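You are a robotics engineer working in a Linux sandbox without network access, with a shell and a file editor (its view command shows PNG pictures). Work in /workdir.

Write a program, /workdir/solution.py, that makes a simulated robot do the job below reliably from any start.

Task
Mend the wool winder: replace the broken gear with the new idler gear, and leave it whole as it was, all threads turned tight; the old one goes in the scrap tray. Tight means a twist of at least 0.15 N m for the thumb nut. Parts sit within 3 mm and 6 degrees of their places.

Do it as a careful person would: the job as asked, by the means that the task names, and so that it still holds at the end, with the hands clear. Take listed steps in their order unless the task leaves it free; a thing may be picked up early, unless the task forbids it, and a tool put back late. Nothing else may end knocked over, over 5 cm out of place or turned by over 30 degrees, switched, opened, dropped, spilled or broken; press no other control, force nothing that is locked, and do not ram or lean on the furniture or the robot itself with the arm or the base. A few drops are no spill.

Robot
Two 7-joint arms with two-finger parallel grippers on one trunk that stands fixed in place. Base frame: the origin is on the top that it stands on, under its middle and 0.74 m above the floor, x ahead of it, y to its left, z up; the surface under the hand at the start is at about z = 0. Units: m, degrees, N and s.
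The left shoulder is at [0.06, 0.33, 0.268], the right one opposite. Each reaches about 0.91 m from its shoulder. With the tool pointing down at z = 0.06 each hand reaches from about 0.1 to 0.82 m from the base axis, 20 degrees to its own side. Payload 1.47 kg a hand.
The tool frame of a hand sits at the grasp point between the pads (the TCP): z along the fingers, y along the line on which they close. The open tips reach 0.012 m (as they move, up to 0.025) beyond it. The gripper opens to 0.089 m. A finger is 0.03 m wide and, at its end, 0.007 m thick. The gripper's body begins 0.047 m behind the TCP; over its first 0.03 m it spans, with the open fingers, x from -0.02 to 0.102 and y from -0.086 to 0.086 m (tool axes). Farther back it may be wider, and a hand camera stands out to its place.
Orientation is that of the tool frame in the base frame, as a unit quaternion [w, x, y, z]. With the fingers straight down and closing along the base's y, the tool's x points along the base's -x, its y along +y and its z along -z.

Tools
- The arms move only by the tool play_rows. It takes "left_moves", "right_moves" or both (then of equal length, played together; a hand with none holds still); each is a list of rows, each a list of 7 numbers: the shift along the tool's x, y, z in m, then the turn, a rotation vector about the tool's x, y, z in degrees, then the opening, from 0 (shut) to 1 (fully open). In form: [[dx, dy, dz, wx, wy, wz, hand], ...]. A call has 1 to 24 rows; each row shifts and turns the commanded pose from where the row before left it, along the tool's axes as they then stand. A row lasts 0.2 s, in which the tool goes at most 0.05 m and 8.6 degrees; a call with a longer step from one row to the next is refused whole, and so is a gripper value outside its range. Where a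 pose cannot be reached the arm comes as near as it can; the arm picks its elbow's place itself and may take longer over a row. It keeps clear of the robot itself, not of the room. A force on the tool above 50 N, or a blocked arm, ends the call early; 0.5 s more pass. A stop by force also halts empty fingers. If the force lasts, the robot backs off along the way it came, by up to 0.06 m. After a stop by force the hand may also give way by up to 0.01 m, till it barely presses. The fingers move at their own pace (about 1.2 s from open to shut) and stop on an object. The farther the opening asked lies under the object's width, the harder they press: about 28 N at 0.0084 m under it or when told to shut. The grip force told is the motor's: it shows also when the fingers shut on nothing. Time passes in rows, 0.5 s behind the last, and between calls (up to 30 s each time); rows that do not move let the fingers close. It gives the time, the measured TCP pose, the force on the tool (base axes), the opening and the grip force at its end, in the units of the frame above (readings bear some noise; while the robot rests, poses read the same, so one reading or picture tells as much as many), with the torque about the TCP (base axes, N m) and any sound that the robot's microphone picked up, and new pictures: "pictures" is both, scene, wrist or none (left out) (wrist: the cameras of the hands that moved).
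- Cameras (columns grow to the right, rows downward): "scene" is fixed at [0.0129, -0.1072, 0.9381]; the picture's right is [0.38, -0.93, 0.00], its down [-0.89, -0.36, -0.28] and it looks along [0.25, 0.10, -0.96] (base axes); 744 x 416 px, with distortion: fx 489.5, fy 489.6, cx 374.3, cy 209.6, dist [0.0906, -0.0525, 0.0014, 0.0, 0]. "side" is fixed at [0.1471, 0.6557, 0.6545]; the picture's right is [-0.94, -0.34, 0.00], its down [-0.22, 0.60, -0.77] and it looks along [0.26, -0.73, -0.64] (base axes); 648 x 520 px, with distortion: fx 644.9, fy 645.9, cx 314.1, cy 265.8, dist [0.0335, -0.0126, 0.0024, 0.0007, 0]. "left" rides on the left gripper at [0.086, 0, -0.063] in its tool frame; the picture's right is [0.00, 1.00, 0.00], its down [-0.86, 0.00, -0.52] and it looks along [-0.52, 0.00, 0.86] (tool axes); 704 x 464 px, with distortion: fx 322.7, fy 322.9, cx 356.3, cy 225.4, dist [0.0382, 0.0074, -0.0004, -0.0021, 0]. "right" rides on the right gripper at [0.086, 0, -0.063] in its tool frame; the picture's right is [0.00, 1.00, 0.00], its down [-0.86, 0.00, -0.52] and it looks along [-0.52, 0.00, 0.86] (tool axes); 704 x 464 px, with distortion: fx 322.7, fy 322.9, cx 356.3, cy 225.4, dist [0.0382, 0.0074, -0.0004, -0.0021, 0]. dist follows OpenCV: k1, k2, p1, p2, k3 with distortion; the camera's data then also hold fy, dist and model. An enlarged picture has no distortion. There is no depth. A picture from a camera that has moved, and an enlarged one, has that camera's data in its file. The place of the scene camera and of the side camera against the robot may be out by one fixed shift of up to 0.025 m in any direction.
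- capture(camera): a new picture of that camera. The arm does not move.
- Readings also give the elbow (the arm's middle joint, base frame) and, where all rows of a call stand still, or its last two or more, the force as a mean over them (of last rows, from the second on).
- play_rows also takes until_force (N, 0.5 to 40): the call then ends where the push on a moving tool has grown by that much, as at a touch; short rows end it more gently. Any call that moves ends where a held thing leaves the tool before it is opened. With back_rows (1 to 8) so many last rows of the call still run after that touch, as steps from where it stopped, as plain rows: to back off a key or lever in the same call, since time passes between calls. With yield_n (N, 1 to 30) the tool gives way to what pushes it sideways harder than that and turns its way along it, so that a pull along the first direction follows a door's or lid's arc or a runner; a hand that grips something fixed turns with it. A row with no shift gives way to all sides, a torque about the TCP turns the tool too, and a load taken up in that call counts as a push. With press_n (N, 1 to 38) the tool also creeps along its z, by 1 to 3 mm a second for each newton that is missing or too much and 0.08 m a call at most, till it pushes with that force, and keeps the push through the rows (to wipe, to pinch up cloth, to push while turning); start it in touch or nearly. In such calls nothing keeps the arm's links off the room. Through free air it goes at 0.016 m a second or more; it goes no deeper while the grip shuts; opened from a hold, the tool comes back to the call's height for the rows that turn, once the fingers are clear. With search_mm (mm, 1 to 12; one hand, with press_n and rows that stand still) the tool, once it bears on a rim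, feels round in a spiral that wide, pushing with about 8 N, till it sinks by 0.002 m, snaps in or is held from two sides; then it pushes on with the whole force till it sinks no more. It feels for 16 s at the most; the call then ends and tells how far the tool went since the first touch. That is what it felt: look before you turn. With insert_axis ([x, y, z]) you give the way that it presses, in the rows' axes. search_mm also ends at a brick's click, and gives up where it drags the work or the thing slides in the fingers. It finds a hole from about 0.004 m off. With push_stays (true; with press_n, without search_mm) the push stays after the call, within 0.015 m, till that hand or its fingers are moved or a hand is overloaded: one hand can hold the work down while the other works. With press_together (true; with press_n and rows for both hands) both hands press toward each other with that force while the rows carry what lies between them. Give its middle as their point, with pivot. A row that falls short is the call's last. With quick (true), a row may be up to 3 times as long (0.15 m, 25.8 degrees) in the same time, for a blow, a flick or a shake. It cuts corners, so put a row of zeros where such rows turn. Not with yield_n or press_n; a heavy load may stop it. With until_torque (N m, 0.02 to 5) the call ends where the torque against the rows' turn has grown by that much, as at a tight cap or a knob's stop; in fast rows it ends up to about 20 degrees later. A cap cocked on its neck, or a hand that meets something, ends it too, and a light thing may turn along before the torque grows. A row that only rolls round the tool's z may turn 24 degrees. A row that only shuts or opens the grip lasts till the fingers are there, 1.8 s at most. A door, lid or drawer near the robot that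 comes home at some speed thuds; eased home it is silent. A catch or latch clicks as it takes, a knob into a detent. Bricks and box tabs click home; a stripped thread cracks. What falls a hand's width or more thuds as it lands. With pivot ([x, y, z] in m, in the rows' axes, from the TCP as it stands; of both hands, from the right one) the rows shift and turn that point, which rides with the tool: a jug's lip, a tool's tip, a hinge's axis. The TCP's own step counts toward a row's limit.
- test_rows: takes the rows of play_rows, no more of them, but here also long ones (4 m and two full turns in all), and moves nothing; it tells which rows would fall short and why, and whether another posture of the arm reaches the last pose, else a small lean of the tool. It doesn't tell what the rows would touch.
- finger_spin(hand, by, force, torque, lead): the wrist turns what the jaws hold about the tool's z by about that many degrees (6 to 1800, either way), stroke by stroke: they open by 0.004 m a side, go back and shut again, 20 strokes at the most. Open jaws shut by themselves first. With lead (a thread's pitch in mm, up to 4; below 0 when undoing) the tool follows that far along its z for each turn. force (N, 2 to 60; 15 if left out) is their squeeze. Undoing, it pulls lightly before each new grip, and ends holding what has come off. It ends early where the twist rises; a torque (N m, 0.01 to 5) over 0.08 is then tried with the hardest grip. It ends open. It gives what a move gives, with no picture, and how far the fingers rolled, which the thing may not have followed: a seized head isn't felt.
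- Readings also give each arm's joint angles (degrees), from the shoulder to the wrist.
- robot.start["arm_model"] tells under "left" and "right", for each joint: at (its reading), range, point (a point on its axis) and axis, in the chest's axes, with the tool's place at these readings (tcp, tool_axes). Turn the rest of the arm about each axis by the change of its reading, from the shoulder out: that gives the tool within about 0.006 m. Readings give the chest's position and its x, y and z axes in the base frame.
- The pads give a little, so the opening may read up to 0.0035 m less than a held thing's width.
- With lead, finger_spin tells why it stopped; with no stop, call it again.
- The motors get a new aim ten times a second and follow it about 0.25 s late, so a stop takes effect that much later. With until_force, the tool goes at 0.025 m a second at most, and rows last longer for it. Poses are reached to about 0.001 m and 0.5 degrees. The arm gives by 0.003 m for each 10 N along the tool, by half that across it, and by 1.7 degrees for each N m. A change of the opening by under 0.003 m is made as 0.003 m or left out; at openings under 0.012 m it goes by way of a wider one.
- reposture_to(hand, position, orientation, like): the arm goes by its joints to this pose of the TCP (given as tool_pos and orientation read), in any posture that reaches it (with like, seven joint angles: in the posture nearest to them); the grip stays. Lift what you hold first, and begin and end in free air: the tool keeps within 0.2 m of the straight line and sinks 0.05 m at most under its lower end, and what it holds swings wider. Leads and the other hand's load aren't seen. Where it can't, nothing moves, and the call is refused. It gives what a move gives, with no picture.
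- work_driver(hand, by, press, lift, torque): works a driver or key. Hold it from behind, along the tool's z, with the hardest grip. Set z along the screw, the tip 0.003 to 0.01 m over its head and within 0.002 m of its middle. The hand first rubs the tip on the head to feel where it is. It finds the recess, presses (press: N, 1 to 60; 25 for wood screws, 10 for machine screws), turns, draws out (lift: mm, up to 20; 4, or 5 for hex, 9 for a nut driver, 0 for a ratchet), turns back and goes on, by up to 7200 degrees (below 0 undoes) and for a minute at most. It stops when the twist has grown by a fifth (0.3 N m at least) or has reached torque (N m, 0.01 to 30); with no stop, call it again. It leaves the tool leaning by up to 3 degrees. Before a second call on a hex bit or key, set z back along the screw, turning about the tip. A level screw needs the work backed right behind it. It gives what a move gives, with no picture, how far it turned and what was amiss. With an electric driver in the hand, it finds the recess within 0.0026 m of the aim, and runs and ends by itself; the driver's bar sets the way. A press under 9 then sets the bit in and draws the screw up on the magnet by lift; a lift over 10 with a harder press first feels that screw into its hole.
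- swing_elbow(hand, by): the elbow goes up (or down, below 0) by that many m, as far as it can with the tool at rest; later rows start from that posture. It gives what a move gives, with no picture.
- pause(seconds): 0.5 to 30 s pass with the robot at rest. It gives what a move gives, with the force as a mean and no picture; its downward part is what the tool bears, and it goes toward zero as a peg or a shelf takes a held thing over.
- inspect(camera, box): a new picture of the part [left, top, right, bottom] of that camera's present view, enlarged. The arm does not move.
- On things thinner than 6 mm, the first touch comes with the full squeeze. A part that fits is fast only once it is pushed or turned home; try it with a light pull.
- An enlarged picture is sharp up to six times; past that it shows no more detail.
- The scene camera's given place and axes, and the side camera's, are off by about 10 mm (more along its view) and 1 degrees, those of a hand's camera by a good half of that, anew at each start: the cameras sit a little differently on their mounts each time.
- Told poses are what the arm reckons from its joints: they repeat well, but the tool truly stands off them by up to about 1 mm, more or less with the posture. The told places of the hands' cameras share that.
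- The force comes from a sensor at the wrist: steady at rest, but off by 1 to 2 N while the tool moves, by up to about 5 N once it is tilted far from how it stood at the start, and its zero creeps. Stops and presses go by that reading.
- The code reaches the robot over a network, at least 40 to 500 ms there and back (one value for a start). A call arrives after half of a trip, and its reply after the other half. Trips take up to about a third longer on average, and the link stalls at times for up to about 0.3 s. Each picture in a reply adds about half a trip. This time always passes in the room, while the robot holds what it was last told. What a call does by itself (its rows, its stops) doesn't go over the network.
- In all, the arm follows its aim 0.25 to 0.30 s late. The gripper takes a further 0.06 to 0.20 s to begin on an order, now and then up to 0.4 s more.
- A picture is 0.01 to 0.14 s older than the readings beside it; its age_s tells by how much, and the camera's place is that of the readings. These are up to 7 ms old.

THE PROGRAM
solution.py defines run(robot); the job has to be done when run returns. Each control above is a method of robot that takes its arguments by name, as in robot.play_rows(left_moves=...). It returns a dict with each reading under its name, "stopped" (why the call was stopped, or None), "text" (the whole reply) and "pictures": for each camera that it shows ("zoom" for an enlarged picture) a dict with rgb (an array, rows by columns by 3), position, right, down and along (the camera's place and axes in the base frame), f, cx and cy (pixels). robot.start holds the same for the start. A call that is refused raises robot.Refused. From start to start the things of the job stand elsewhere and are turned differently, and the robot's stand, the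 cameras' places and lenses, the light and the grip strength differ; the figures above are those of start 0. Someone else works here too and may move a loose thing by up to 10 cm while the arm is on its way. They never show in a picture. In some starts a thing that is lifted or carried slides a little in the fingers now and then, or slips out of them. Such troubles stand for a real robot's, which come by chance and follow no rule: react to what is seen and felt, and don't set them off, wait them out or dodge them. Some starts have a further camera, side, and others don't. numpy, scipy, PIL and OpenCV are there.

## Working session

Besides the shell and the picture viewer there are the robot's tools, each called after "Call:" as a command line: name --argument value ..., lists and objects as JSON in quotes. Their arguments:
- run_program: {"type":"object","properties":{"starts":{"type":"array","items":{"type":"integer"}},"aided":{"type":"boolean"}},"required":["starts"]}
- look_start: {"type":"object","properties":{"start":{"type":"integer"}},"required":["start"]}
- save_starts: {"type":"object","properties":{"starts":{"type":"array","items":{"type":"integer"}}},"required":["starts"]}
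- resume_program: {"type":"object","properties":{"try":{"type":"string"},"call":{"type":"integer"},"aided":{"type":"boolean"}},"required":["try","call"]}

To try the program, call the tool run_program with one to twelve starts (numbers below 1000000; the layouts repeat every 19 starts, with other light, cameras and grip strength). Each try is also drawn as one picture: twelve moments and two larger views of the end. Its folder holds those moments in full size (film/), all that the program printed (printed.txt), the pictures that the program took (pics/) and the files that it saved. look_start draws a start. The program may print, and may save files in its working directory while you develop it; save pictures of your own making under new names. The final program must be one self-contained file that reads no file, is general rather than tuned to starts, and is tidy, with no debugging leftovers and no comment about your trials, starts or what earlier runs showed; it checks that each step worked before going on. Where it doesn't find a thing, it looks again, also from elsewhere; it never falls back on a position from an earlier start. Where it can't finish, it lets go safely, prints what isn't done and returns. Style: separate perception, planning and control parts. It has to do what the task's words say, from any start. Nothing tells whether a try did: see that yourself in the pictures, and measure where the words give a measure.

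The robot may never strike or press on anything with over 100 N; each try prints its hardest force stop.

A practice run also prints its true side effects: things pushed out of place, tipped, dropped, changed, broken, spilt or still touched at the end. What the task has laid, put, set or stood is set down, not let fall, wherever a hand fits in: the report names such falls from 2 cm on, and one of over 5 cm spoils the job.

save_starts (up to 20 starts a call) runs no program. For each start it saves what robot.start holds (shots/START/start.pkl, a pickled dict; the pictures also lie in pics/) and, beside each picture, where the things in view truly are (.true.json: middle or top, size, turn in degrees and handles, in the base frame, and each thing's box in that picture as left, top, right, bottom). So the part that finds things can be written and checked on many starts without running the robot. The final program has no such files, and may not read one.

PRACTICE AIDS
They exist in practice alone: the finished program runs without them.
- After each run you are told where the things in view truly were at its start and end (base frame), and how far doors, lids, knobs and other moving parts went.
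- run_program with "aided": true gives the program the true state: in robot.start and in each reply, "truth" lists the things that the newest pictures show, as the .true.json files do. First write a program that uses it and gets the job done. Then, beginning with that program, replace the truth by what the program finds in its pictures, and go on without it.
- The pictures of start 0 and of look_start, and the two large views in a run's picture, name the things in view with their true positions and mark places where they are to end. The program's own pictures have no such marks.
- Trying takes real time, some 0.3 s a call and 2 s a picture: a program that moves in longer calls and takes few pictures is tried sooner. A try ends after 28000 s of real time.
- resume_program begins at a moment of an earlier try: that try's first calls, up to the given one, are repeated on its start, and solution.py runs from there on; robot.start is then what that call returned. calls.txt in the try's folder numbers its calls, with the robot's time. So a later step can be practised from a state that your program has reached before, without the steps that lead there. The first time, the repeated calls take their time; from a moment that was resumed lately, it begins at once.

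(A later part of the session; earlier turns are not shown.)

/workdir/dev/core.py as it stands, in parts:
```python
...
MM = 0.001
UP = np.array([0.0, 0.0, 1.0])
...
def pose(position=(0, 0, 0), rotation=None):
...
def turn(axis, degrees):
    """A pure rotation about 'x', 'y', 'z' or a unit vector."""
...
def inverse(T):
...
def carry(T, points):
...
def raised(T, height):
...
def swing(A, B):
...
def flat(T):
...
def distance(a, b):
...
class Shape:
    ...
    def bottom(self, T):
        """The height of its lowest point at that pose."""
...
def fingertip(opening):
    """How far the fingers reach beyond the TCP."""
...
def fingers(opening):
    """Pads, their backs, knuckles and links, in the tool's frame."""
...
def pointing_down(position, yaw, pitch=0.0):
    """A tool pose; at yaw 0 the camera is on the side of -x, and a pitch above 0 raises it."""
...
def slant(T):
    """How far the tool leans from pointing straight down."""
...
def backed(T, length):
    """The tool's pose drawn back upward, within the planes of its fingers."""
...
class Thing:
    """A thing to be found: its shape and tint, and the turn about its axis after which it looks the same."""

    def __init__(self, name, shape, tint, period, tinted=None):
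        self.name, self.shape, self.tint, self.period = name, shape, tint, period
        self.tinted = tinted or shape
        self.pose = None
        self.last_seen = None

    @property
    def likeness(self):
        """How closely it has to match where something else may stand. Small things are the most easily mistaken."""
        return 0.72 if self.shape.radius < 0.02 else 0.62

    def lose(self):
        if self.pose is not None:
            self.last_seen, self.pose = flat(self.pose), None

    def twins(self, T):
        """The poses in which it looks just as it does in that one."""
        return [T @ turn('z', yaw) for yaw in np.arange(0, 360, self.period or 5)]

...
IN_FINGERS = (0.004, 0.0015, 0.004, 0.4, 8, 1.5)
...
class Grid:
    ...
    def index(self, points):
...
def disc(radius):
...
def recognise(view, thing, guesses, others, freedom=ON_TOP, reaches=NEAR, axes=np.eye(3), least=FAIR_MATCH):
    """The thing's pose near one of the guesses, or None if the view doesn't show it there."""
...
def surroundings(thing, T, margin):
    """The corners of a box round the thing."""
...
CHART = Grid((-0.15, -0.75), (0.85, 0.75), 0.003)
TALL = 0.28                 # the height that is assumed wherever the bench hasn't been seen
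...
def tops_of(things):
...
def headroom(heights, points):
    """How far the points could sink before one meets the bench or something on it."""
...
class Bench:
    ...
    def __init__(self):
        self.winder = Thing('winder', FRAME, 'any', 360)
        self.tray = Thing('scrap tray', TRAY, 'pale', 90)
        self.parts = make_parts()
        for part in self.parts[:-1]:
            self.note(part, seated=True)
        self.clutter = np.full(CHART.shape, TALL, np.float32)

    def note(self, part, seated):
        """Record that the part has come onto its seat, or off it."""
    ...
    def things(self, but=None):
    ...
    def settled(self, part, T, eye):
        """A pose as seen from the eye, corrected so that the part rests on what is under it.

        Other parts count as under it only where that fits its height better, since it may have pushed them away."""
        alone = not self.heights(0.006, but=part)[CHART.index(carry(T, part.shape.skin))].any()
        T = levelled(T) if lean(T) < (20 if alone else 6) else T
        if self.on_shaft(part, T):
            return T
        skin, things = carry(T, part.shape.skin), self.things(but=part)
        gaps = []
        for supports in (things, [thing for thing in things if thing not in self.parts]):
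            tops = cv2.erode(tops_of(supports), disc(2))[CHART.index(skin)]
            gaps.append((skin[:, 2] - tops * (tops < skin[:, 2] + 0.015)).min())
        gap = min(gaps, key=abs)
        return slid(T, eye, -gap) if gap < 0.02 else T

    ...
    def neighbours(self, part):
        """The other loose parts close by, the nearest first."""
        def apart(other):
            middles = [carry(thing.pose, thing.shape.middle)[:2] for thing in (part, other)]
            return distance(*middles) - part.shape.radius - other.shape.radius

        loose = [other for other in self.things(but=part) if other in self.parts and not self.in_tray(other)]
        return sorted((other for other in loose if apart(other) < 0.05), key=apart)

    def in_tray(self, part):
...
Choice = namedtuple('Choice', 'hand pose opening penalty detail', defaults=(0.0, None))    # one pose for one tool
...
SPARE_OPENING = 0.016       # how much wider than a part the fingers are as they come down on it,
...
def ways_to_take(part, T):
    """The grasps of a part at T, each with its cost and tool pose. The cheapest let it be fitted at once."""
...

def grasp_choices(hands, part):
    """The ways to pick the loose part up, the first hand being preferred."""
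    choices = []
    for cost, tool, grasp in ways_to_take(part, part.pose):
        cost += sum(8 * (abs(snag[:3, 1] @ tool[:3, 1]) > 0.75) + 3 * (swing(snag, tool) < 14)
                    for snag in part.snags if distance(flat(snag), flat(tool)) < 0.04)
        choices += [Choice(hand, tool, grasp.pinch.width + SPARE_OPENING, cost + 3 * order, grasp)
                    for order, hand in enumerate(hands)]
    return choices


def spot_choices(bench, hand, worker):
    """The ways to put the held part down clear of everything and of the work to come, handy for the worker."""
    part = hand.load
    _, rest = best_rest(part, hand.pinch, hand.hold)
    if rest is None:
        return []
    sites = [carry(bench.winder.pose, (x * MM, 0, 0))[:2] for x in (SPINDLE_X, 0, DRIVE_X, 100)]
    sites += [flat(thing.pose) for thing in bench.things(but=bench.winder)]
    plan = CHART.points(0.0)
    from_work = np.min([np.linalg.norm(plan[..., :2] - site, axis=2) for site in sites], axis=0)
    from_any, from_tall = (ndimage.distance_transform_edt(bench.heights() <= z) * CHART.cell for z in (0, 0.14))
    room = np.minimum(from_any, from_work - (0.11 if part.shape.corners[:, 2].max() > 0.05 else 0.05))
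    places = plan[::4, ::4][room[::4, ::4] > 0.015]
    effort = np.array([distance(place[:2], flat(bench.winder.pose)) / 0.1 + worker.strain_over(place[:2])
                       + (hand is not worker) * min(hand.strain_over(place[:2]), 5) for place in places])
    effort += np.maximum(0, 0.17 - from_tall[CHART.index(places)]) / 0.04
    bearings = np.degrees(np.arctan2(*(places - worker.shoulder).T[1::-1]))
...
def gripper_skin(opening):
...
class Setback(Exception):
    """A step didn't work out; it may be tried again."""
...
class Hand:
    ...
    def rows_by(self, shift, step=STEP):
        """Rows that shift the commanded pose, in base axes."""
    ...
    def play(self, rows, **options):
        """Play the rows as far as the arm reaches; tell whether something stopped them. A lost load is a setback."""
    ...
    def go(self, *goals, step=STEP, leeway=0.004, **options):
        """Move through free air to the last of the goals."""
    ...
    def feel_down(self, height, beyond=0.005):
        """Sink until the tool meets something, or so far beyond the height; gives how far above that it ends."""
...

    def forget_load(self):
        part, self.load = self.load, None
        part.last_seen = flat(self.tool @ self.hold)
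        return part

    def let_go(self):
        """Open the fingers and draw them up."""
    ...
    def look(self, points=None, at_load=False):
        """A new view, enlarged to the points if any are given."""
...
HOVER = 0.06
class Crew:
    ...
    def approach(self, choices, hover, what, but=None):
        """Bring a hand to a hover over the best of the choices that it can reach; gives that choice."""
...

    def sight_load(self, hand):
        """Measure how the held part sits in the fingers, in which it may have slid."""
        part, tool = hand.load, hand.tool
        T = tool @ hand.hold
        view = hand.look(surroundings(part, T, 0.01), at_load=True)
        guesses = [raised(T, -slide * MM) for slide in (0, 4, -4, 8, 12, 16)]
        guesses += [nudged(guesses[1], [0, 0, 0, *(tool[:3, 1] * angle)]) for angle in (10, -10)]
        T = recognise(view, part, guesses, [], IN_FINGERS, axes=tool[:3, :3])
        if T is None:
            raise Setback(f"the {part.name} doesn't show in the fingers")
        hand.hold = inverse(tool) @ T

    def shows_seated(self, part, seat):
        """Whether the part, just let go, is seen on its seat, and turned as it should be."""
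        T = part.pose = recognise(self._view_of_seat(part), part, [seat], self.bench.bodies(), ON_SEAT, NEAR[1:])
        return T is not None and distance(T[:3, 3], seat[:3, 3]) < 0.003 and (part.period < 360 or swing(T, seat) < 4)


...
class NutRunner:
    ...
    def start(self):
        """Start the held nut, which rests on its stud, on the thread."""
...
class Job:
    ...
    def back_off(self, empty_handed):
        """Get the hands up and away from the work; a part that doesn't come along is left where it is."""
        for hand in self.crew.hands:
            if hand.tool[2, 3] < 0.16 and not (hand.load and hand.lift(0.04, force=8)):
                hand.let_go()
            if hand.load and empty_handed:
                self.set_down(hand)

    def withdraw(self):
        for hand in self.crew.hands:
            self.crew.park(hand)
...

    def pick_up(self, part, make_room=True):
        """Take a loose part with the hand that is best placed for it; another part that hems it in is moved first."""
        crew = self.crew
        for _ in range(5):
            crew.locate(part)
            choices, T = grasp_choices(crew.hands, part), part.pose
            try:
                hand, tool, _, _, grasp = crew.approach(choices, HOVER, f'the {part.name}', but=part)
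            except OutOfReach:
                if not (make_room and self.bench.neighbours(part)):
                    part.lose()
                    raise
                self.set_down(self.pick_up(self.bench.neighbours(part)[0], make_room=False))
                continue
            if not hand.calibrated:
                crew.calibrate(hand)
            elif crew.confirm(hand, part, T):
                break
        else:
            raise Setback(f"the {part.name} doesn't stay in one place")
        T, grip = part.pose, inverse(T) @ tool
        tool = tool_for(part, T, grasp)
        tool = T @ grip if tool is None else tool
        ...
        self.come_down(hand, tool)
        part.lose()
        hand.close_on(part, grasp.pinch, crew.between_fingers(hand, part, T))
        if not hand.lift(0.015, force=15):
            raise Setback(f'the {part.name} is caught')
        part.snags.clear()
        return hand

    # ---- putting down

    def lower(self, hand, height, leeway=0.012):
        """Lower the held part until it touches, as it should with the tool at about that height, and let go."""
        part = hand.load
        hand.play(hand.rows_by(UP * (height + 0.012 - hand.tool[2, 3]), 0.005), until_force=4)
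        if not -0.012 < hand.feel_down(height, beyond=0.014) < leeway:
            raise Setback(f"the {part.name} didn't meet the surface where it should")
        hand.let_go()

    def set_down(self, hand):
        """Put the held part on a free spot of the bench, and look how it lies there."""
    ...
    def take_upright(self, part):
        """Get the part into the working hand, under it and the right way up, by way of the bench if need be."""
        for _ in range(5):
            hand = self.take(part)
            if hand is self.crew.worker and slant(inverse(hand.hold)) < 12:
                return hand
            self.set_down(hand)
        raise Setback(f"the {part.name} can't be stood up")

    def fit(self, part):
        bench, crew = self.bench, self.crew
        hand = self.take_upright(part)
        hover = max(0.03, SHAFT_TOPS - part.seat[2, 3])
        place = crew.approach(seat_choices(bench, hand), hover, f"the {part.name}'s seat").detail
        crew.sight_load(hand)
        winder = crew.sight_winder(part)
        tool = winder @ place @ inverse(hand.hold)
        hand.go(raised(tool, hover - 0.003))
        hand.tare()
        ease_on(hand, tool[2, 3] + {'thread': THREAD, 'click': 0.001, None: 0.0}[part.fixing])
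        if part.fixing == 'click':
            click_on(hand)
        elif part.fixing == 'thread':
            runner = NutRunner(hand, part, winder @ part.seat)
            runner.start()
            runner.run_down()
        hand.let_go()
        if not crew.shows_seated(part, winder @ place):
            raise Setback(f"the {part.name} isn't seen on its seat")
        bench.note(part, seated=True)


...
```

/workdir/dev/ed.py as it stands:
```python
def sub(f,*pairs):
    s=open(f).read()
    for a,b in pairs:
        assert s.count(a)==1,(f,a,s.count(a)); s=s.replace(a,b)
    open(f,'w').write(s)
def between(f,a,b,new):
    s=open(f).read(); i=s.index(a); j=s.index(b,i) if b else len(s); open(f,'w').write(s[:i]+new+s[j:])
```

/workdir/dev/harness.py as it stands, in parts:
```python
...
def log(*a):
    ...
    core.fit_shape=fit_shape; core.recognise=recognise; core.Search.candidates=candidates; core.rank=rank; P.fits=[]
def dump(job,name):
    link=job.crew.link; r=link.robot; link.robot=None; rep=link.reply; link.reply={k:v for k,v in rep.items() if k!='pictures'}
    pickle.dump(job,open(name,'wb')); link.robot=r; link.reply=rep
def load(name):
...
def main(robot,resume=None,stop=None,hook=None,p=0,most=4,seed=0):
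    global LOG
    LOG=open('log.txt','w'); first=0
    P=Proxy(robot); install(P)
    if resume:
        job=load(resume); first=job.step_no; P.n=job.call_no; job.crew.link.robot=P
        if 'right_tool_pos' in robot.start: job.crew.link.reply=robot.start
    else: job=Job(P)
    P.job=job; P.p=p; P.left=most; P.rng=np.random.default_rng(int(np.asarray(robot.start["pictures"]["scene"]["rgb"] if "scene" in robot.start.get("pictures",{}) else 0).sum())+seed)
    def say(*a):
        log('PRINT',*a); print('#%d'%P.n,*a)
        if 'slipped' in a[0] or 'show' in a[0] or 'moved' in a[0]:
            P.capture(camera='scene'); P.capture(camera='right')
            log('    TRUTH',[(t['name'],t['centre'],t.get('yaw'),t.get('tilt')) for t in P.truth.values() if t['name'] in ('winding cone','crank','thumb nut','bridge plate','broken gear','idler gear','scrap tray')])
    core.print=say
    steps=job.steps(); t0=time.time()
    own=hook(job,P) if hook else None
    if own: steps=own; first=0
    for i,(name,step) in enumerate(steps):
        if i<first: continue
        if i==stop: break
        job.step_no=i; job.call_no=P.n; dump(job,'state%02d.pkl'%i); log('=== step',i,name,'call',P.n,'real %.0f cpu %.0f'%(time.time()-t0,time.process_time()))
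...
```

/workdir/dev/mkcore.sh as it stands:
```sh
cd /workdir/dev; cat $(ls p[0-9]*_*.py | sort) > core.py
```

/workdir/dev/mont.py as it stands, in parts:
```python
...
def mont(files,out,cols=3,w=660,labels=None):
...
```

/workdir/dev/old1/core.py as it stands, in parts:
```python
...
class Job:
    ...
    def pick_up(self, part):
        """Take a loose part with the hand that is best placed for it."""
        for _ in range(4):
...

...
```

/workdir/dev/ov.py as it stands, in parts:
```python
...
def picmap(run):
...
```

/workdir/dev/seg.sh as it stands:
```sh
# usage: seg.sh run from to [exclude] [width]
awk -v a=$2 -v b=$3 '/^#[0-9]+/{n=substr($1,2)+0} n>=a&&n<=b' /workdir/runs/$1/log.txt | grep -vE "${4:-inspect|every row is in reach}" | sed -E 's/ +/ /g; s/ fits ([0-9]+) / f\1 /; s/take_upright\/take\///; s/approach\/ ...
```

```bash
cd /workdir; sh dev/seg.sh 053_start3002 40 48 "test_rows" 250 | grep -E "rec|rank|MOVED"; grep -E "MOVED" runs/053_start3002/log.txt | head -5; echo; sh dev/seg.sh 053_start3001 210 226 "inspect|every row is in reach|TRUTH|say" 200; echo;  sh dev/seg.sh 053_start3004 246 262 "inspect|every row is in reach|TRUTH|say" 200
```

```text
 rec cone OK (189.50 -3.92 0.23 | 0 0.1 45.3) d [ 0.94 -0.5 0.23 -0.07 0.02 0.19] score 0.82 n 536 tint 0.83 f1 0.1s mid [186.97 -6.44 49. ] T[185. -7. 48.] yaw -135.0 tilt 0
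=== step 2 take off the crank call 48 real 144 cpu 7
 rank 1 of 1 ('r (366.52 43.86 84.89 | 0.0 0.0 -78.7) pen 0.0 str 0.0', '') 0.0s
    MOVED crank [0.263, 0.113, 0.025] -74.0 -> [0.234, 0.129, 0.01] 160.0 90

#211 373s fit/go r (219.10 -145.50 103.30 | -0.1 0.1 -115.9) F [-0.1 0.4 0. ] Tz 0.000 w 11.5/0 j3 43 j7 -42
PRINT Setback: the bridge plate slipped out of the fingers.
#214 376s back_off/let_go r (219.40 -145.50 164.00 | 0.0 0.0 -115.9) F [-0.3 0.1 -0.2] Tz 0.000 w 11.5/0 j3 36 j7 -41
 rank 44 of 54 ('r (253.37 -60.21 347.79 | 0.0 8.0 -111.6) pen 1.4 str 0.0', '') 0.0s
#216 380s fit/locate/find/overlook/go r (253.60 -60.30 347.10 | -0.1 8.2 -111.6) F [ 0. -0.1 0.1] Tz -0.010 w 88.9/0 j3 30 j7 -39
#217 381s fit/locate/find/overlook/raise_elbow r (253.50 -59.80 347.80 | -0.1 8.1 -111.6) F [-0.3 -0.2 -0.2] Tz 0.000 w 88.9/0 j3 2 j7 -17 OOR
#218 fit/locate/find/overlook/look capture right 
 cand bridge plate [(294, -213, -128), (14, -317, 30), (66, -397, 53), (454, -49, 90), (-66, 19, 15), (458, -97, 90)] 0.7s
 rec bridge plate OK (287.43 -211.44 16.98 | 1.3 2.3 -128.1) d [-6.74 3.1 16.98 1.03 -2.49 -0.64] score 0.67 n 395 tint 0.88 f34 1.2s mid [ 279.84 -220.95 20.88] T[ 286. -210. 23.] yaw -129.0 tilt 0
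 rank 0 of 36 0.0s
PRINT Setback: no hand can get at the bridge plate.
 rank 44 of 54 ('r (278.48 -203.39 362.77 | 0 22.0 -53.8) pen 0.0 str 0.3', '') 0.0s
#221 388s fit/locate/find/overlook/go r (277.70 -204.20 362.10 | 0.0 22.0 -54.2) F [-0.2 0. 0.5] Tz -0.050 w 88.9/0 j3 -32 j7 -84
#222 389s fit/locate/find/overlook/raise_elbow r (277.90 -203.90 363.20 | 0.0 22.0 -54.2) F [ 0.1 -0.1 0.4] Tz -0.050 w 88.9/0 j3 -14 j7 -104 OOR
#223 fit/locate/find/overlook/look capture right 
 cand bridge plate [(296, -202, -128), (516, -302, -15), (404, -66, 90), (76, -374, -135), (460, -122, 90), (468, -242, 98)] 0.7s
 rec bridge plate OK (278.87 -219.74 17.80 | 1.3 1.2 50.6) d [-17.28 -15.86 17.8 2.78 0.25 178.05] score 0.86 n 386 tint 0.95 f50 1.7s mid [ 286.62 -210.46 21.94] T[ 286. -210. 23.] yaw -129.0 tilt 0
 rec thumb nut OK (259.25 -77.33 -0.38 | 0.0 0.0 90.5) d [ 0.34 1.16 -0.38 -0. 0. 0.22] score 0.79 n 169 tint 0.74 f1 0.0s mid [259.25 -77.33 6.57] T[258. -77. 7.] yaw -9.0 tilt 0
 rank 0 of 36 0.0s
 rank 331 of 768 ('r (259.24 -77.39 29.03 | 0.0 0.0 -104.7) pen 0.0 str 0.0', (1, 0)) 0.3s

#247 547s fit/go r (364.30 -52.20 105.00 | 0.4 -0.1 -92.3) F [0.1 0. 0.9] Tz 0.010 w 3.7/0 j3 15 j7 -45
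PRINT Setback: the thumb nut slipped out of the fingers.
#250 552s back_off/let_go r (363.70 -52.70 165.50 | 0.4 -0.1 -92.3) F [ 0.1 -0.1 0.9] Tz 0.000 w 3.7/0 j3 15 j7 -47
 rank 48 of 54 ('r (351.66 -43.04 362.41 | 0 22.0 -37.7) pen 0.0 str 0.2', '') 0.0s
#252 557s fit/locate/find/overlook/go r (352.40 -44.40 362.00 | 0.1 22.2 -37.7) F [ 0. -0.1 1.1] Tz 0.000 w 88.8/0 j3 -0 j7 -112
#253 fit/locate/find/overlook/look capture right 
 cand thumb nut [(332, -75, 0)] 0.1s
 rec thumb nut OK (332.03 -72.78 13.71 | -0.8 -1.7 0.0) d [-0.51 1.95 13.71 -0.84 -1.68 0.02] score 0.75 n 167 tint 0.78 f32 1.0s mid [331.83 -72.67 20.66] T[333. -74. 23.] yaw 125.0 tilt 180
 rank 0 of 864 0.4s
PRINT Setback: no hand can get at the thumb nut.
 rank 48 of 54 ('r (347.38 -77.07 362.41 | 0.0 22.0 163.4) pen 0.0 str 0.0', '') 0.0s
#256 566s fit/locate/find/overlook/go r (347.60 -77.00 362.80 | -0.1 22.0 163.5) F [0.1 0.2 1. ] Tz -0.010 w 88.8/0 j3 44 j7 43
#257 568s fit/locate/find/overlook/raise_elbow r (347.80 -77.30 362.70 | -0.1 22.0 163.5) F [ 0. -0.2 1. ] Tz 0.010 w 88.8/0 j3 13 j7 68 OOR
#258 fit/locate/find/overlook/look capture right 
 cand thumb nut [(328, -73, 0)] 0.1s
 rec thumb nut OK (330.26 -73.76 14.81 | 0.5 1.2 0.0) d [ 2.2 -0.36 14.81 0.48 1.17 0.02] score 0.70 n 169 tint 0.71 f32 1.0s mid [330.41 -73.82 21.76] T[333. -74. 23.] yaw 125.0 tilt 180
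 rank 0 of 864 0.4s
PRINT Setback: no hand can get at the thumb nut.
 rank 48 of 54 ('r (337.53 -59.37 362.41 | 0.0 22.0 -116.6) pen 0.0 str 0.0', '') 0.0s
#261 575s fit/locate/find/overlook/go r (336.40 -58.70 362.40 | 0.2 22.0 -116.6) F [-0.1 -0.1 1.1] Tz 0.000 w 88.8/0 j3 -16 j7 -15
#262 fit/locate/find/overlook/look capture right 
 cand thumb nut [(330, -75, 0)] 0.1s
```

```bash
cd /workdir; python3 - <<'EOF'
import sys; sys.path.insert(0,'dev')
from ov import *; from mont import mont
fs=[]
for run,c in (('053_start3002',48),('053_start3001',212),('053_start3001',217),('053_start3004',248),('053_start3004',253),('053_start3006',249)):
    m=picmap(run); c=min(k for k in m if k>=c); fs.append(glob.glob(f'runs/{run}/pics/{m[c]:03d}_*.png')[0])
mont(fs,'dev/m.png',3,520)
EOF
```

```text
(no output)
```

View /workdir/dev/m.png

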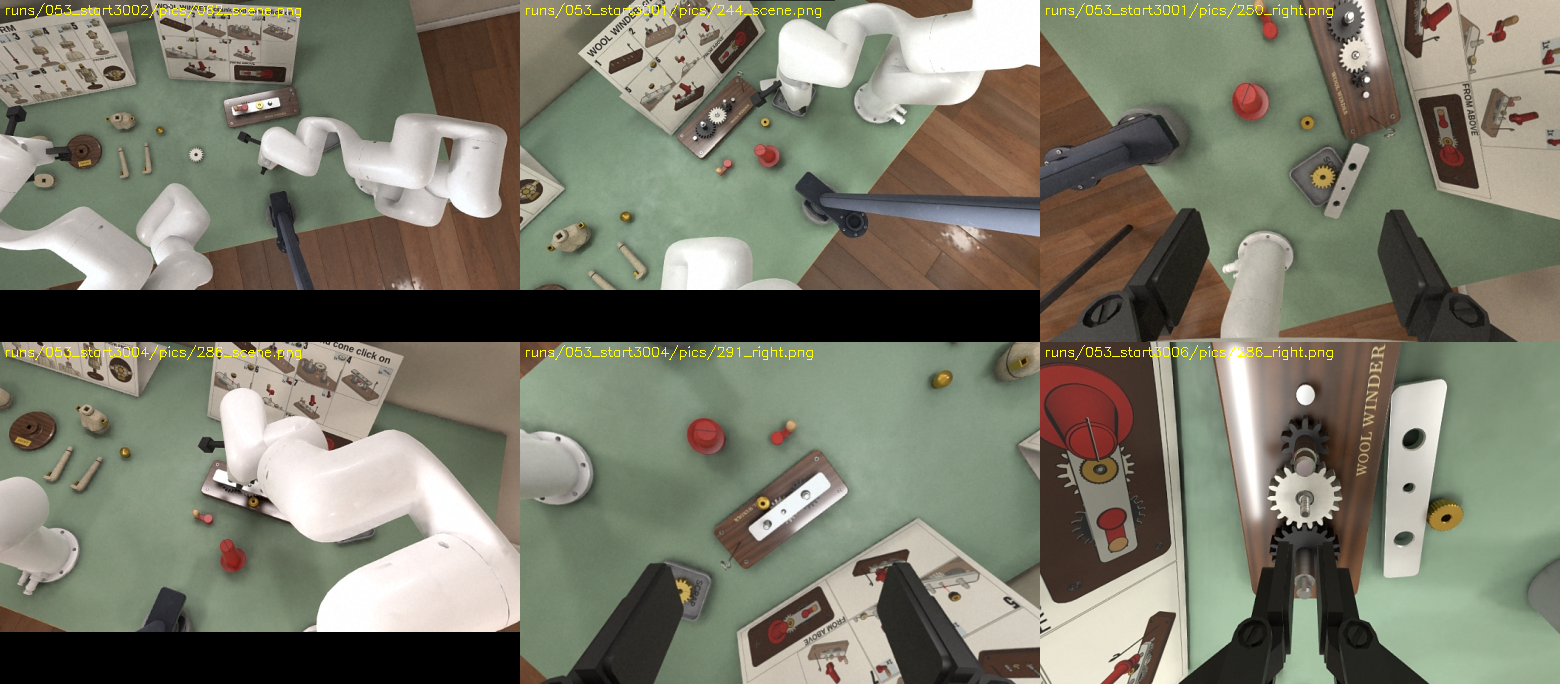

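```bash
cd /workdir; cat > solution.py <<'EOF'
def run(robot):
    for c in ('scene','right','left'):
        r=robot.capture(camera=c)
    print(robot.start['right_joint angles'],robot.start['right_elbow'])
EOF
```

```text
(no output)
```

Call:
resume_program --try "053_start3002" --call 60 --aided true

```text
start 3002: the program ran to its end; ended at 114 s after 3 calls; force stops 0; side effects: ww crank is still touched; picture: runs/054_start3002/film.png
truly, at the start (base frame, m): drive gear middle [0.365, 0.045, 0.043], turned -90.0 degrees; spindle gear middle [0.365, -0.039, 0.042], turned -90.0 degrees; idler gear middle [0.249, 0.238, 0.006], turned 18.0 degrees; bridge plate middle [0.365, 0.009, 0.036], turned -90.0 degrees; thumb nut middle [0.365, -0.003, 0.048], turned -90.0 degrees; crank middle [0.365, 0.058, 0.077], turned -90.0 degrees; winding cone middle [0.365, -0.043, 0.104], turned -90.0 degrees; broken gear middle [0.365, -0.003, 0.024], turned -90.0 degrees; dish top [0.225, -0.19, 0.004], turned -75.0 degrees; wool winder leaflet middle [0.567, 0.053, 0.133], turned -104.0 degrees; scrap tray middle [0.225, -0.19, 0.009], turned -75.0 degrees; finial middle [0.355, 0.34, 0.015], turned 180.0 degrees; padded arm middle [0.272, 0.404, 0.007], turned -93.0 degrees
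truly, at the end (base frame, m): drive gear middle [0.365, 0.045, 0.043], turned -90.0 degrees; spindle gear middle [0.365, -0.039, 0.042], turned -90.0 degrees; idler gear middle [0.249, 0.238, 0.006], turned 18.0 degrees; bridge plate middle [0.365, 0.009, 0.036], turned -90.0 degrees; thumb nut middle [0.365, -0.003, 0.048], turned -90.0 degrees; crank middle [0.257, 0.094, 0.03], turned -94.0 degrees; winding cone middle [0.185, -0.007, 0.048], turned -135.0 degrees; broken gear middle [0.365, -0.003, 0.024], turned -90.0 degrees; dish top [0.225, -0.19, 0.004], turned -75.0 degrees; scrap tray middle [0.225, -0.19, 0.009], turned -75.0 degrees; finial middle [0.355, 0.34, 0.015], turned 180.0 degrees; wool winder leaflet middle [0.567, 0.053, 0.133], turned -104.0 degrees; padded arm middle [0.272, 0.404, 0.007], turned -93.0 degrees; padded arm middle [0.274, 0.484, 0.007], turned -86.0 degrees; bust section middle [0.408, 0.45, 0.04], turned -100.0 degrees; dress form foot middle [0.335, 0.6, 0.013], turned -90.0 degrees
[61.9, 12.7, 2.1, 132.0, -0.6, 35.1, -37.0] [0.1129, -0.227, 0.5419]
```

```bash
cd /workdir; cat > solution.py <<'EOF'
import sys; sys.path.insert(0,'/workdir/dev'); import harness
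def run(robot): harness.main(robot,p=0.25)
EOF
ls runs/054_start3002/pics/; f=$(ls runs/054_start3002/pics/*_right.png | tail -1); python3 -c "
import json,sys
for t in json.load(open('${f%.png}.true.json')) if False else []: pass
import cv2
im=cv2.imread('$f'); cv2.imwrite('dev/m.png',cv2.resize(im[120:400,200:520],None,fx=2,fy=2))"; sh dev/seg.sh 053_start3002 84 96 "inspect|every row|say" 330 | grep -E "TRUTH|rec|STRESS"
```

```text
080_scene.json
080_scene.png
081_right.json
081_right.png
082_left.json
082_left.png
 TRUTH [('idler gear', [0.249, 0.238, 0.006], 18.0, 0), ('bridge plate', [0.365, 0.009, 0.036], -90.0, 0), ('thumb nut', [0.365, -0.003, 0.048], -90.0, 0), ('crank', [0.263, 0.113, 0.025], -74.0, 82), ('winding cone', [0.185, -0.007, 0.048], -135.0, 0), ('broken gear', [0.365, -0.003, 0.024], -90.0, 0), ('scrap tray', [0.225, -0
 rec crank OK (215.64 114.38 8.60 | -89.9 8.9 -20.6) d [ -2.91 -7.61 8.6 -80.91 39.4 8.47] score 0.86 n 224 tint 0.81 f18 0.6s mid [234.94 127.71 6.56] T[234. 129. 10.] yaw 160.0 tilt 90
```

View /workdir/dev/m.png

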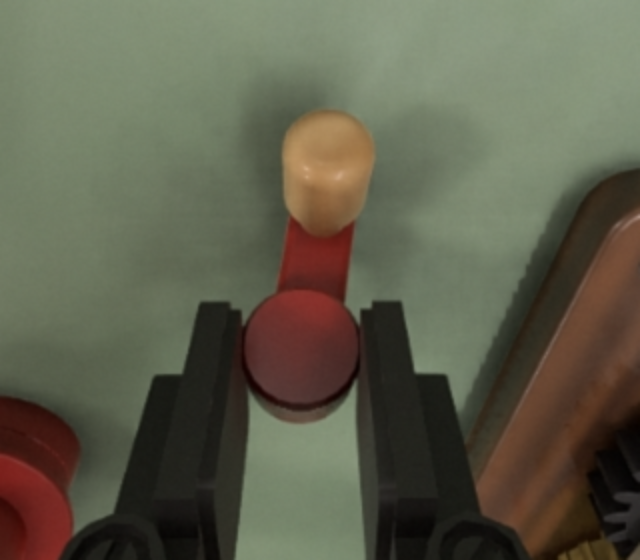

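```bash
cd /workdir/dev; cat > e.py <<'EOF'
from ed import *
sub('p6_plan.py',
('''        Other parts count as under it only where that fits its height better, since it may have pushed them away."""''',
'''        Narrow rims, and other parts, which it may have pushed away, count only where that fits its height better."""'''),
('''        gaps = []
        for supports in (things, [thing for thing in things if thing not in self.parts]):
            tops = cv2.erode(tops_of(supports), disc(2))[CHART.index(skin)]
''','''        gaps = []
        for supports, inset in product((things, [thing for thing in things if thing not in self.parts]), (0, 2)):
            tops = cv2.erode(tops_of(supports), disc(inset))[CHART.index(skin)]
'''),
('''        self.clutter = np.full(CHART.shape, TALL, np.float32)
''','''        self.clutter = np.full(CHART.shape, TALL, np.float32)
        self.bad_spots = []                            # where putting a part down has failed
'''),
('''        loose = [other for other in self.things(but=part) if other in self.parts and not self.in_tray(other)]
''','''        loose = [other for other in self.things(but=part) if other in self.parts]
'''),
('''    sites += [flat(thing.pose) for thing in bench.things(but=bench.winder)]
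''','''    sites += [flat(thing.pose) for thing in bench.things(but=bench.winder)] + bench.bad_spots
'''))
between('p6_plan.py','def grasp_choices','def spot_choices','''def snag_cost(part, tool):
    """How much the tool's pose is like those in which getting at the part has failed."""
    return sum(8 * (abs(snag[:3, 1] @ tool[:3, 1]) > 0.75) + 3 * (swing(snag, tool) < 14)
               for snag in part.snags if distance(flat(snag), flat(tool)) < 0.04)


def grasp_choices(bench, hands, part):
    """The ways to pick the loose part up, and nothing else with it; the first hand is preferred."""
    heights = bench.heights(but=part)
    return [Choice(hand, tool, grasp.pinch.width + SPARE_OPENING, cost + snag_cost(part, tool) + 3 * order, grasp)
            for cost, tool, grasp in ways_to_take(part, part.pose) for order, hand in enumerate(hands)
            if headroom(heights, carry(tool, fingers(grasp.pinch.width + 0.002).skin)) > 0]


def way_out(bench, part):
    """The level shift that gives a part that is hemmed in the most room."""
    skin = carry(raised(part.pose, 0.003), part.shape.skin)
    solid, *near = (bench.heights(margin, but=part) for margin in (0, 0.009, 0.018, 0.027))

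    def overlap(heights, shift):
        return np.mean(skin[:, 2] < heights[CHART.index(skin + shift)])

    def cost(shift):
        return (10 * max(overlap(solid, shift * share) for share in (0.25, 0.5, 0.75, 1))
                + sum(overlap(heights, shift) for heights in near) + 2 * np.linalg.norm(shift))

    return min((turn('z', yaw)[:3, 0] * length for yaw in range(0, 360, 15) for length in (0.015, 0.03, 0.05)), key=cost)


def drag_choices(bench, hands, part, shift):
    """The ways to set shut fingertips on top of the part, from which they can draw it along by the shift."""
    skin = carry(part.pose, part.shape.skin)
    crest = skin[skin[:, 2] > skin[:, 2].max() - 0.002]
    top = np.append(crest[:, :2].mean(axis=0), crest[:, 2].max())
    heights, choices = bench.heights(but=part), []
    for yaw, (pitch, aside) in product(range(0, 360, 20), ((0, 0), (0, 10), (0, -10), (25, -15), (45, -15), (-25, 15))):
        tool = pointing_down(top, yaw, pitch) @ pose((-aside * MM, 0, -fingertip(0)))
        if all(headroom(heights, carry(tool, gripper_skin(0)) + shift * share) > 0 for share in (0.5, 1)):
            choices += [Choice(hand, tool, 0.0, abs(aside) / 5 + abs(pitch) / 15 + snag_cost(part, tool) + 3 * order)
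                        for order, hand in enumerate(hands)]
    return choices


''')
between('p8_crew.py','    def sight_load','    def shows_seated','''    def sight_load(self, hand):
        """Measure how the held part sits in the fingers, in which it may have slid or swung; tell whether it shows."""
        part, tool = hand.load, hand.tool
        T = tool @ hand.hold
        view = hand.look(surroundings(part, T, 0.01), at_load=True)
        pivot = T @ hand.pinch.frame
        guesses = [raised(T, -slide * MM) for slide in (0, 4, -4, 8, 12, 16)]
        guesses += [raised(pivot, -2 * MM) @ turn('y', side * angle) @ inverse(hand.pinch.frame)
                    for angle in range(10, 101, 15) for side in (1, -1)]
        T = recognise(view, part, guesses, [], IN_FINGERS, axes=tool[:3, :3])
        if T is not None:
            hand.hold = inverse(tool) @ T
        return T is not None

''')
sub('p7_control.py',('''    def forget_load(self):''','''    @property
    def holds_upright(self):
        return slant(inverse(self.hold)) < 12

    def forget_load(self):'''))
sub('p9_job.py',
('''                hand.let_go()
            if hand.load and empty_handed:
                self.set_down(hand)
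''','''                hand.let_go()
            if hand.load:
                self.crew.sight_load(hand)
                if empty_handed:
                    self.set_down(hand)
'''),
('slant(inverse(hand.hold)) < 12','hand.holds_upright'),
('''        crew.sight_load(hand)
        winder''','''        if not (crew.sight_load(hand) and hand.holds_upright):
            raise Setback(f"the {part.name} isn't seen to sit straight in the fingers")
        winder'''),
('''        """Take a loose part with the hand that is best placed for it; another part that hems it in is moved first."""''',
'''        """Take a loose part with the hand that is best placed for it."""'''),
('grasp_choices(crew.hands, part)','grasp_choices(self.bench, crew.hands, part)'),
('''                if not (make_room and self.bench.neighbours(part)):
                    part.lose()
                    raise
                self.set_down(self.pick_up(self.bench.neighbours(part)[0], make_room=False))
                continue
''','''                self.make_room(part, move_others)
                continue
'''),('def pick_up(self, part, make_room=True)','def pick_up(self, part, move_others=True)'),
('''    # ---- putting down
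''','''    def make_room(self, part, move_others):
        """Drag a part that is hemmed in out into the open, or else move the nearest other part away."""
        bench, shift = self.bench, way_out(self.bench, part)
        try:
            hand, tool, *_ = self.crew.approach(drag_choices(bench, self.crew.hands, part, shift), HOVER,
                                                f'the {part.name}', but=part)
        except OutOfReach:
            if not (move_others and bench.neighbours(part)):
                part.lose()
                raise
            self.set_down(self.pick_up(bench.neighbours(part)[0], move_others=False))
            return
        part.lose()
        part.snags.append(tool)
        hand.go(backed(tool, 0.012), step=0.005, until_force=4)
        hand.feel_down(tool[2, 3], beyond=0.008)
        hand.play(hand.rows_by(-UP * 0.0015) + hand.rows_by(shift, 0.004), until_force=12)
        hand.let_go()

    # ---- putting down
'''),
('''        if not -0.012 < hand.feel_down(height, beyond=0.014) < leeway:
''','''        if not -0.012 < hand.feel_down(height, beyond=0.014) < leeway:
            self.bench.bad_spots.append(flat(hand.tool @ hand.hold))
'''))
EOF
python3 e.py; sh mkcore.sh; awk 'length>120' core.py; python3 - <<'EOF'
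import sys; sys.path.insert(0,'/workdir/dev')
from ov import *
for pitch,aside in ((25,-15),(-25,15)):
    T=pointing_down((0,0,0),0,pitch)@pose((-aside*MM,0,-fingertip(0))); print(pitch,fingers(0).bottom(T))
EOF
for r in 3001 3004 3006 3003 3002; do grep "=== step" ../runs/053_start$r/log.txt | tail -1; done; grep -n "STRESS" ../runs/053_start300[146]/log.txt | cut -c1-120
```

```text
    return min((turn('z', yaw)[:3, 0] * length for yaw in range(0, 360, 15) for length in (0.015, 0.03, 0.05)), key=cost)
25 -0.00042261826174070163
-25 -0.00042261826174070163
=== step 7 fit the bridge plate call 199 real 670 cpu 13
=== step 8 fit the thumb nut call 236 real 919 cpu 35
=== step 7 fit the bridge plate call 219 real 815 cpu 22
=== step 3 take off the thumb nut call 62 real 162 cpu 8
=== step 12 take the hands away call 400 real 1623 cpu 36
../runs/053_start3001/log.txt:223:    STRESS DROP new gear row 6 of 13
../runs/053_start3001/log.txt:281:    STRESS DROP bridge plate row 5 of 19
../runs/053_start3001/log.txt:341:    STRESS DROP thumb nut row 2 of 4
../runs/053_start3004/log.txt:68:    STRESS DROP cone row 3 of 9
../runs/053_start3004/log.txt:97:    STRESS DROP cone row 12 of 20
../runs/053_start3004/log.txt:332:    STRESS DROP thumb nut row 10 of 14
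../runs/053_start3006/log.txt:89:    STRESS DROP crank row 2 of 6
../runs/053_start3006/log.txt:330:    STRESS DROP bridge plate row 16 of 20
../runs/053_start3006/log.txt:363:    STRESS DROP thumb nut row 7 of 11
```

```bash
cd /workdir/dev; cat > e.py <<'EOF'
from ed import *
sub('p6_plan.py',('''    return min((turn('z', yaw)[:3, 0] * length for yaw in range(0, 360, 15) for length in (0.015, 0.03, 0.05)), key=cost)
''','''    shifts = [turn('z', yaw)[:3, 0] * length for yaw in range(0, 360, 15) for length in (0.015, 0.03, 0.05)]
    return min(shifts, key=cost)
'''),('''    for yaw, (pitch, aside) in product(range(0, 360, 20), ((0, 0), (0, 10), (0, -10), (25, -15), (45, -15), (-25, 15))):
        tool = pointing_down(top, yaw, pitch) @ pose((-aside * MM, 0, -fingertip(0)))
''','''    for yaw, (pitch, aside) in product(range(0, 360, 20), ((0, 0), (0, 10), (0, -10), (25, 15), (45, 15), (-25, -15))):
        tool = pointing_down(top, yaw, pitch) @ pose((aside * MM, 0, -fingertip(0)))
'''))
sub('harness.py',("        log('PRINT',*a); print('#%d'%P.n,*a)\n","        log('PRINT',*a); print('#%d'%P.n,*a); job.call_no=P.n; dump(job,'setback%03d.pkl'%P.n)\n"),
("    own=hook(job,P) if hook else None\n","    own=hook(job,P) if hook else None\n    if resume and 'setback' in resume: job.back_off(False)\n"),
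("def dump(job","def lost(name,place,call):\n    def hook(job,P):\n        p=[p for p in job.bench.parts if p.name==name][0]; p.pose=None; p.last_seen=np.array(place); P.n=call\n        for h in job.crew.hands: h.opening=h.width\n    return hook\ndef dump(job"))
EOF
python3 e.py; sh mkcore.sh; awk 'length>120' core.py; cat > ../solution.py <<'EOF'
import sys; sys.path.insert(0,'/workdir/dev'); import harness
def run(robot): harness.main(robot,resume='/workdir/runs/053_start3004/state08.pkl',hook=harness.lost('thumb nut',(0.36,-0.05),250),stop=9)
EOF
```

```text
(no output)
```

Call:
resume_program --try "053_start3004" --call 250 --aided true

```text
start 3004: the program ran to its end; ended at 1091 s after 234 calls; force stops 0; side effects: none; picture: runs/055_start3004/film.png
truly, at the start (base frame, m): drive gear middle [0.365, -0.005, 0.043], turned -90.0 degrees; idler gear middle [0.441, 0.041, 0.006], turned -99.0 degrees; bridge plate middle [0.365, -0.041, 0.036], turned -90.0 degrees; thumb nut middle [0.365, -0.053, 0.048], turned -90.0 degrees; crank middle [0.365, 0.008, 0.077], turned -90.0 degrees; winding cone middle [0.365, -0.093, 0.104], turned -90.0 degrees; broken gear middle [0.365, -0.053, 0.024], turned -90.0 degrees; dish top [0.37, -0.308, 0.004], turned -58.0 degrees; scrap tray middle [0.37, -0.308, 0.009], turned -58.0 degrees; wool winder leaflet middle [0.617, -0.079, 0.133], turned -94.0 degrees; finial middle [0.355, 0.29, 0.015], turned 180.0 degrees
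truly, at the end (base frame, m): drive gear middle [0.365, -0.005, 0.043], turned -90.0 degrees; spindle gear middle [0.365, -0.089, 0.042], turned -90.0 degrees; idler gear middle [0.365, -0.053, 0.024], turned 149.0 degrees; bridge plate middle [0.365, -0.04, 0.036], turned -90.0 degrees; thumb nut middle [0.365, -0.053, 0.047], turned -110.0 degrees; crank middle [0.258, 0.03, 0.019], turned -91.0 degrees; winding cone middle [0.186, -0.076, 0.048], turned -130.0 degrees; broken gear middle [0.369, -0.308, 0.01], turned 165.0 degrees; dish top [0.37, -0.308, 0.004], turned -58.0 degrees; wool winder leaflet middle [0.617, -0.079, 0.133], turned -94.0 degrees; scrap tray middle [0.37, -0.308, 0.009], turned -58.0 degrees; finial middle [0.355, 0.29, 0.015], turned 180.0 degrees; dress form foot middle [0.335, 0.55, 0.013], turned -90.0 degrees; padded arm middle [0.273, 0.434, 0.007], turned -86.0 degrees; bust section middle [0.408, 0.4, 0.04], turned -100.0 degrees; padded arm middle [0.272, 0.354, 0.007], turned -93.0 degrees
#291 Setback: the thumb nut isn't seen to sit straight in the fingers.
#327 Setback: the thumb nut isn't seen to sit straight in the fingers.
#381 Setback: the thumb nut isn't seen to sit straight in the fingers.
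```

```bash
cd /workdir; sh dev/seg.sh 055_start3004 251 330 "inspect|every row is in reach|raise_elbow|capture|cand|/lift|close_on|set_down/lower|overlook|come_down|let_go" 215 | sed -E 's/ d \[[^]]*\]//; s/ F \[[^]]*\] Tz [-0-9.]+//'
```

```text
 rec thumb nut OK (332.44 -73.60 11.71 | -1.4 -2.3 0.1) score 0.74 n 155 tint 0.83 f32 0.9s mid [332.16 -73.44 18.65] T[333. -74. 23.] yaw 125.0 tilt 180
 rank 0 of 0 0.0s
 rank 48 of 154 ('r (324.53 -79.45 53.60 | 0.0 0 -140.0) pen 2.0 str 0.0', '') 0.1s
#256 566s fit/pick_up/make_room/go r (324.70 -78.80 113.40 | 0.1 0.1 -139.9) w 0.0/20 j3 28 j7 -2
#257 569s fit/pick_up/make_room/go r (324.10 -79.30 65.50 | 0.1 0.1 -139.9) w 0.0/21 j3 29 j7 2
#258 572s fit/pick_up/make_room/feel_down r (324.10 -79.10 54.60 | 0.1 0.1 -139.9) w 0.0/21 j3 29 j7 4 TOUCH
 MOVED thumb nut [0.333, -0.074, 0.023] 125.0 -> [0.322, -0.075, 0.023] 124.0 180
#259 575s fit/pick_up/make_room r (294.70 -87.00 52.50 | 0.1 0.1 -139.9) w 0.0/21 j3 30 j7 2
 rank 48 of 54 ('r (347.63 -77.61 362.41 | 0.0 22.0 163.3) pen 0.0 str 0.0', '') 0.0s
 rec thumb nut OK (322.59 -75.48 11.65 | -1.8 -13.7 0.2) score 0.61 n 174 tint 0.79 f16 0.5s mid [320.95 -75.26 18.4 ] T[322. -75. 23.] yaw 124.0 tilt 180
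 rank 51 of 184 ('r (314.90 -74.56 45.55 | 0.0 38.0 172.3) pen 4.2 str 0.0', (1, 38)) 0.1s
#267 593s fit/pick_up/go r (314.30 -75.40 105.30 | 0.4 37.9 172.2) w 40.0/0 j3 37 j7 116
 rec thumb nut OK (322.52 -75.85 11.50 | -1.7 -5.0 -0.2) score 0.66 n 172 tint 0.72 f1 0.0s mid [321.91 -75.65 18.42] T[322. -75. 23.] yaw 124.0 tilt 180
 rec thumb nut OK (321.84 -75.31 15.58 | 0.0 0 -0.3) score 0.65 n 168 tint 0.55 f1 0.1s mid [321.84 -75.31 22.53] T[322. -75. 23.] yaw 124.0 tilt 180
 rank 511 of 960 ('r (326.72 150.45 31.70 | 0.0 38.3 172.4) pen -1.6 str 0.1', '') 0.3s
#274 606s fit/take_upright/set_down/go r (326.70 150.10 71.40 | 0.1 38.0 172.7) w 23.7/28 j3 41 j7 129
 rec thumb nut OK (330.87 149.16 -0.16 | 0 0.0 -0.2) score 0.54 n 169 tint 0.52 f1 0.0s mid [330.87 149.16 6.79] T[331. 149. 7.] yaw 125.0 tilt 180
 rank 546 of 768 ('r (330.89 149.16 29.03 | 0.0 0 -120.3) pen 0.0 str 0.0', (-1, 0)) 0.2s
#282 624s fit/pick_up/go r (331.70 149.50 89.40 | -0.1 -0.1 -120.4) w 39.6/0 j3 42 j7 19
 rec thumb nut OK (330.57 150.32 -0.47 | 0.0 0 -0.2) score 0.45 n 176 tint 0.67 f1 0.1s mid [330.57 150.32 6.48] T[331. 149. 7.] yaw 125.0 tilt 180
 rec thumb nut OK (331.56 151.40 -0.32 | 0 0.0 -0.2) score 0.47 n 158 tint 0.72 f1 0.1s mid [331.56 151.4 6.63] T[331. 149. 7.] yaw 125.0 tilt 180
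 rank 38 of 72 ('r (363.52 -53.65 69.60 | 0.3 0.2 -90.0) pen 0.0 str 0.0', '') 0.0s
#290 638s fit/go r (363.50 -53.70 104.30 | 0.0 0.2 -89.9) w 24.1/28 j3 17 j7 -48
 rec thumb nut OK (362.69 -46.69 81.75 | 100.5 -29.3 -5.4) score 0.65 n 171 tint 0.80 f20 0.4s mid [362.67 -53.55 80.64] T[364. -55. 83.] yaw 155.0 tilt 180
PRINT Setback: the thumb nut isn't seen to sit straight in the fingers.
 rec thumb nut OK (362.83 -54.77 130.76 | 178.2 -0.8 -30.1) score 0.69 n 169 tint 0.84 f20 0.4s mid [362.8 -55.01 123.81] T[364. -55. 122.] yaw 155.0 tilt 180
 rank 833 of 960 ('r (343.01 186.31 27.57 | 0.3 2.2 -89.9) pen 23.5 str 0.1', '') 0.2s
#295 647s fit/take_upright/set_down/go r (342.70 185.80 67.30 | 0.7 2.3 -89.8) w 24.1/28 j3 21 j7 -19
 rec thumb nut OK (341.55 185.84 12.85 | 179.9 -0.1 -30.3) score 0.64 n 182 tint 0.90 f1 0.0s mid [341.56 185.82 5.9 ] T[343. 186. 7.] yaw 155.0 tilt 178
 rank 397 of 480 ('r (343.45 184.97 30.98 | 0.0 -28.0 142.2) pen 27.2 str 0.1', (1, -28)) 0.1s
#302 664s fit/pick_up/go r (343.80 184.90 91.00 | 0.3 -28.0 142.2) w 40.0/0 j3 10 j7 72
 rec thumb nut OK (342.24 186.57 16.07 | -179.8 2.1 -30.3) score 0.75 n 180 tint 0.92 f1 0.0s mid [342.03 186.71 9.13] T[343. 186. 7.] yaw 155.0 tilt 178
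 rec thumb nut OK (341.74 186.79 15.24 | -179.8 0.9 -30.3) score 0.89 n 160 tint 0.91 f1 0.0s mid [341.66 186.87 8.29] T[343. 186. 7.] yaw 155.0 tilt 178
 rank 158 of 960 ('r (413.86 194.98 27.24 | 0.5 62.6 -172.4) pen 3.3 str 0.0', '') 0.3s
#309 680s fit/take_upright/set_down/go r (413.70 194.60 67.10 | 0.6 62.7 -172.4) w 23.3/28 j3 -43 j7 137
 rec thumb nut NO (431.70 198.69 12.84 | 53.8 -80.3 136.2) score 0.06 n 143 tint 0.10 f1 0.0s mid [438.5 199.94 13.52] T[461. 202. 7.] yaw -145.0 tilt 180
 rec thumb nut OK (463.39 203.16 -14.71 | -1.1 16.9 0.1) score 0.64 n 167 tint 0.91 f8 0.3s mid [465.41 203.29 -8.07] T[461. 202. 7.] yaw -145.0 tilt 180
 rank 360 of 768 ('r (458.53 202.35 29.03 | 0.0 0.0 -105.0) pen 0.0 str 2.1', (-1, 0)) 0.2s
#319 701s fit/pick_up/go r (458.60 202.90 89.10 | 0.2 0.0 -105.0) w 39.2/0 j3 34 j7 -8
 rec thumb nut OK (460.58 203.06 -0.49 | 0.0 0 0.1) score 0.47 n 176 tint 0.66 f1 0.1s mid [460.58 203.06 6.46] T[461. 202. 7.] yaw -145.0 tilt 180
 rec thumb nut OK (461.05 204.10 -0.25 | 0 0.0 0.0) score 0.49 n 156 tint 0.68 f1 0.1s mid [461.05 204.1 6.7 ] T[461. 202. 7.] yaw -145.0 tilt 180
 rank 37 of 72 ('r (363.56 -54.39 69.50 | 0.2 0.0 -89.9) pen 0.0 str 0.0', '') 0.0s
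#326 714s fit/go r (364.40 -54.60 105.90 | 0.1 -0.1 -89.6) w 23.7/28 j3 51 j7 -48
 rec thumb nut OK (363.31 -46.22 83.72 | 99.2 -14.7 -1.3) score 0.66 n 170 tint 0.83 f20 0.4s mid [363.43 -53.09 82.65] T[364. -55. 84.] yaw -130.0 tilt 180
PRINT Setback: the thumb nut isn't seen to sit straight in the fingers.
 rec thumb nut OK (363.35 -53.85 132.10 | 178.2 -0.4 -14.0) score 0.69 n 169 tint 0.82 f20 0.4s mid [363.35 -54.08 125.15] T[364. -55. 124.] yaw -130.0 tilt 180
 rank 834 of 960 ('r (342.94 185.22 27.48 | 0.1 1.8 -89.6) pen 23.6 str 0.1', '') 0.2s
```

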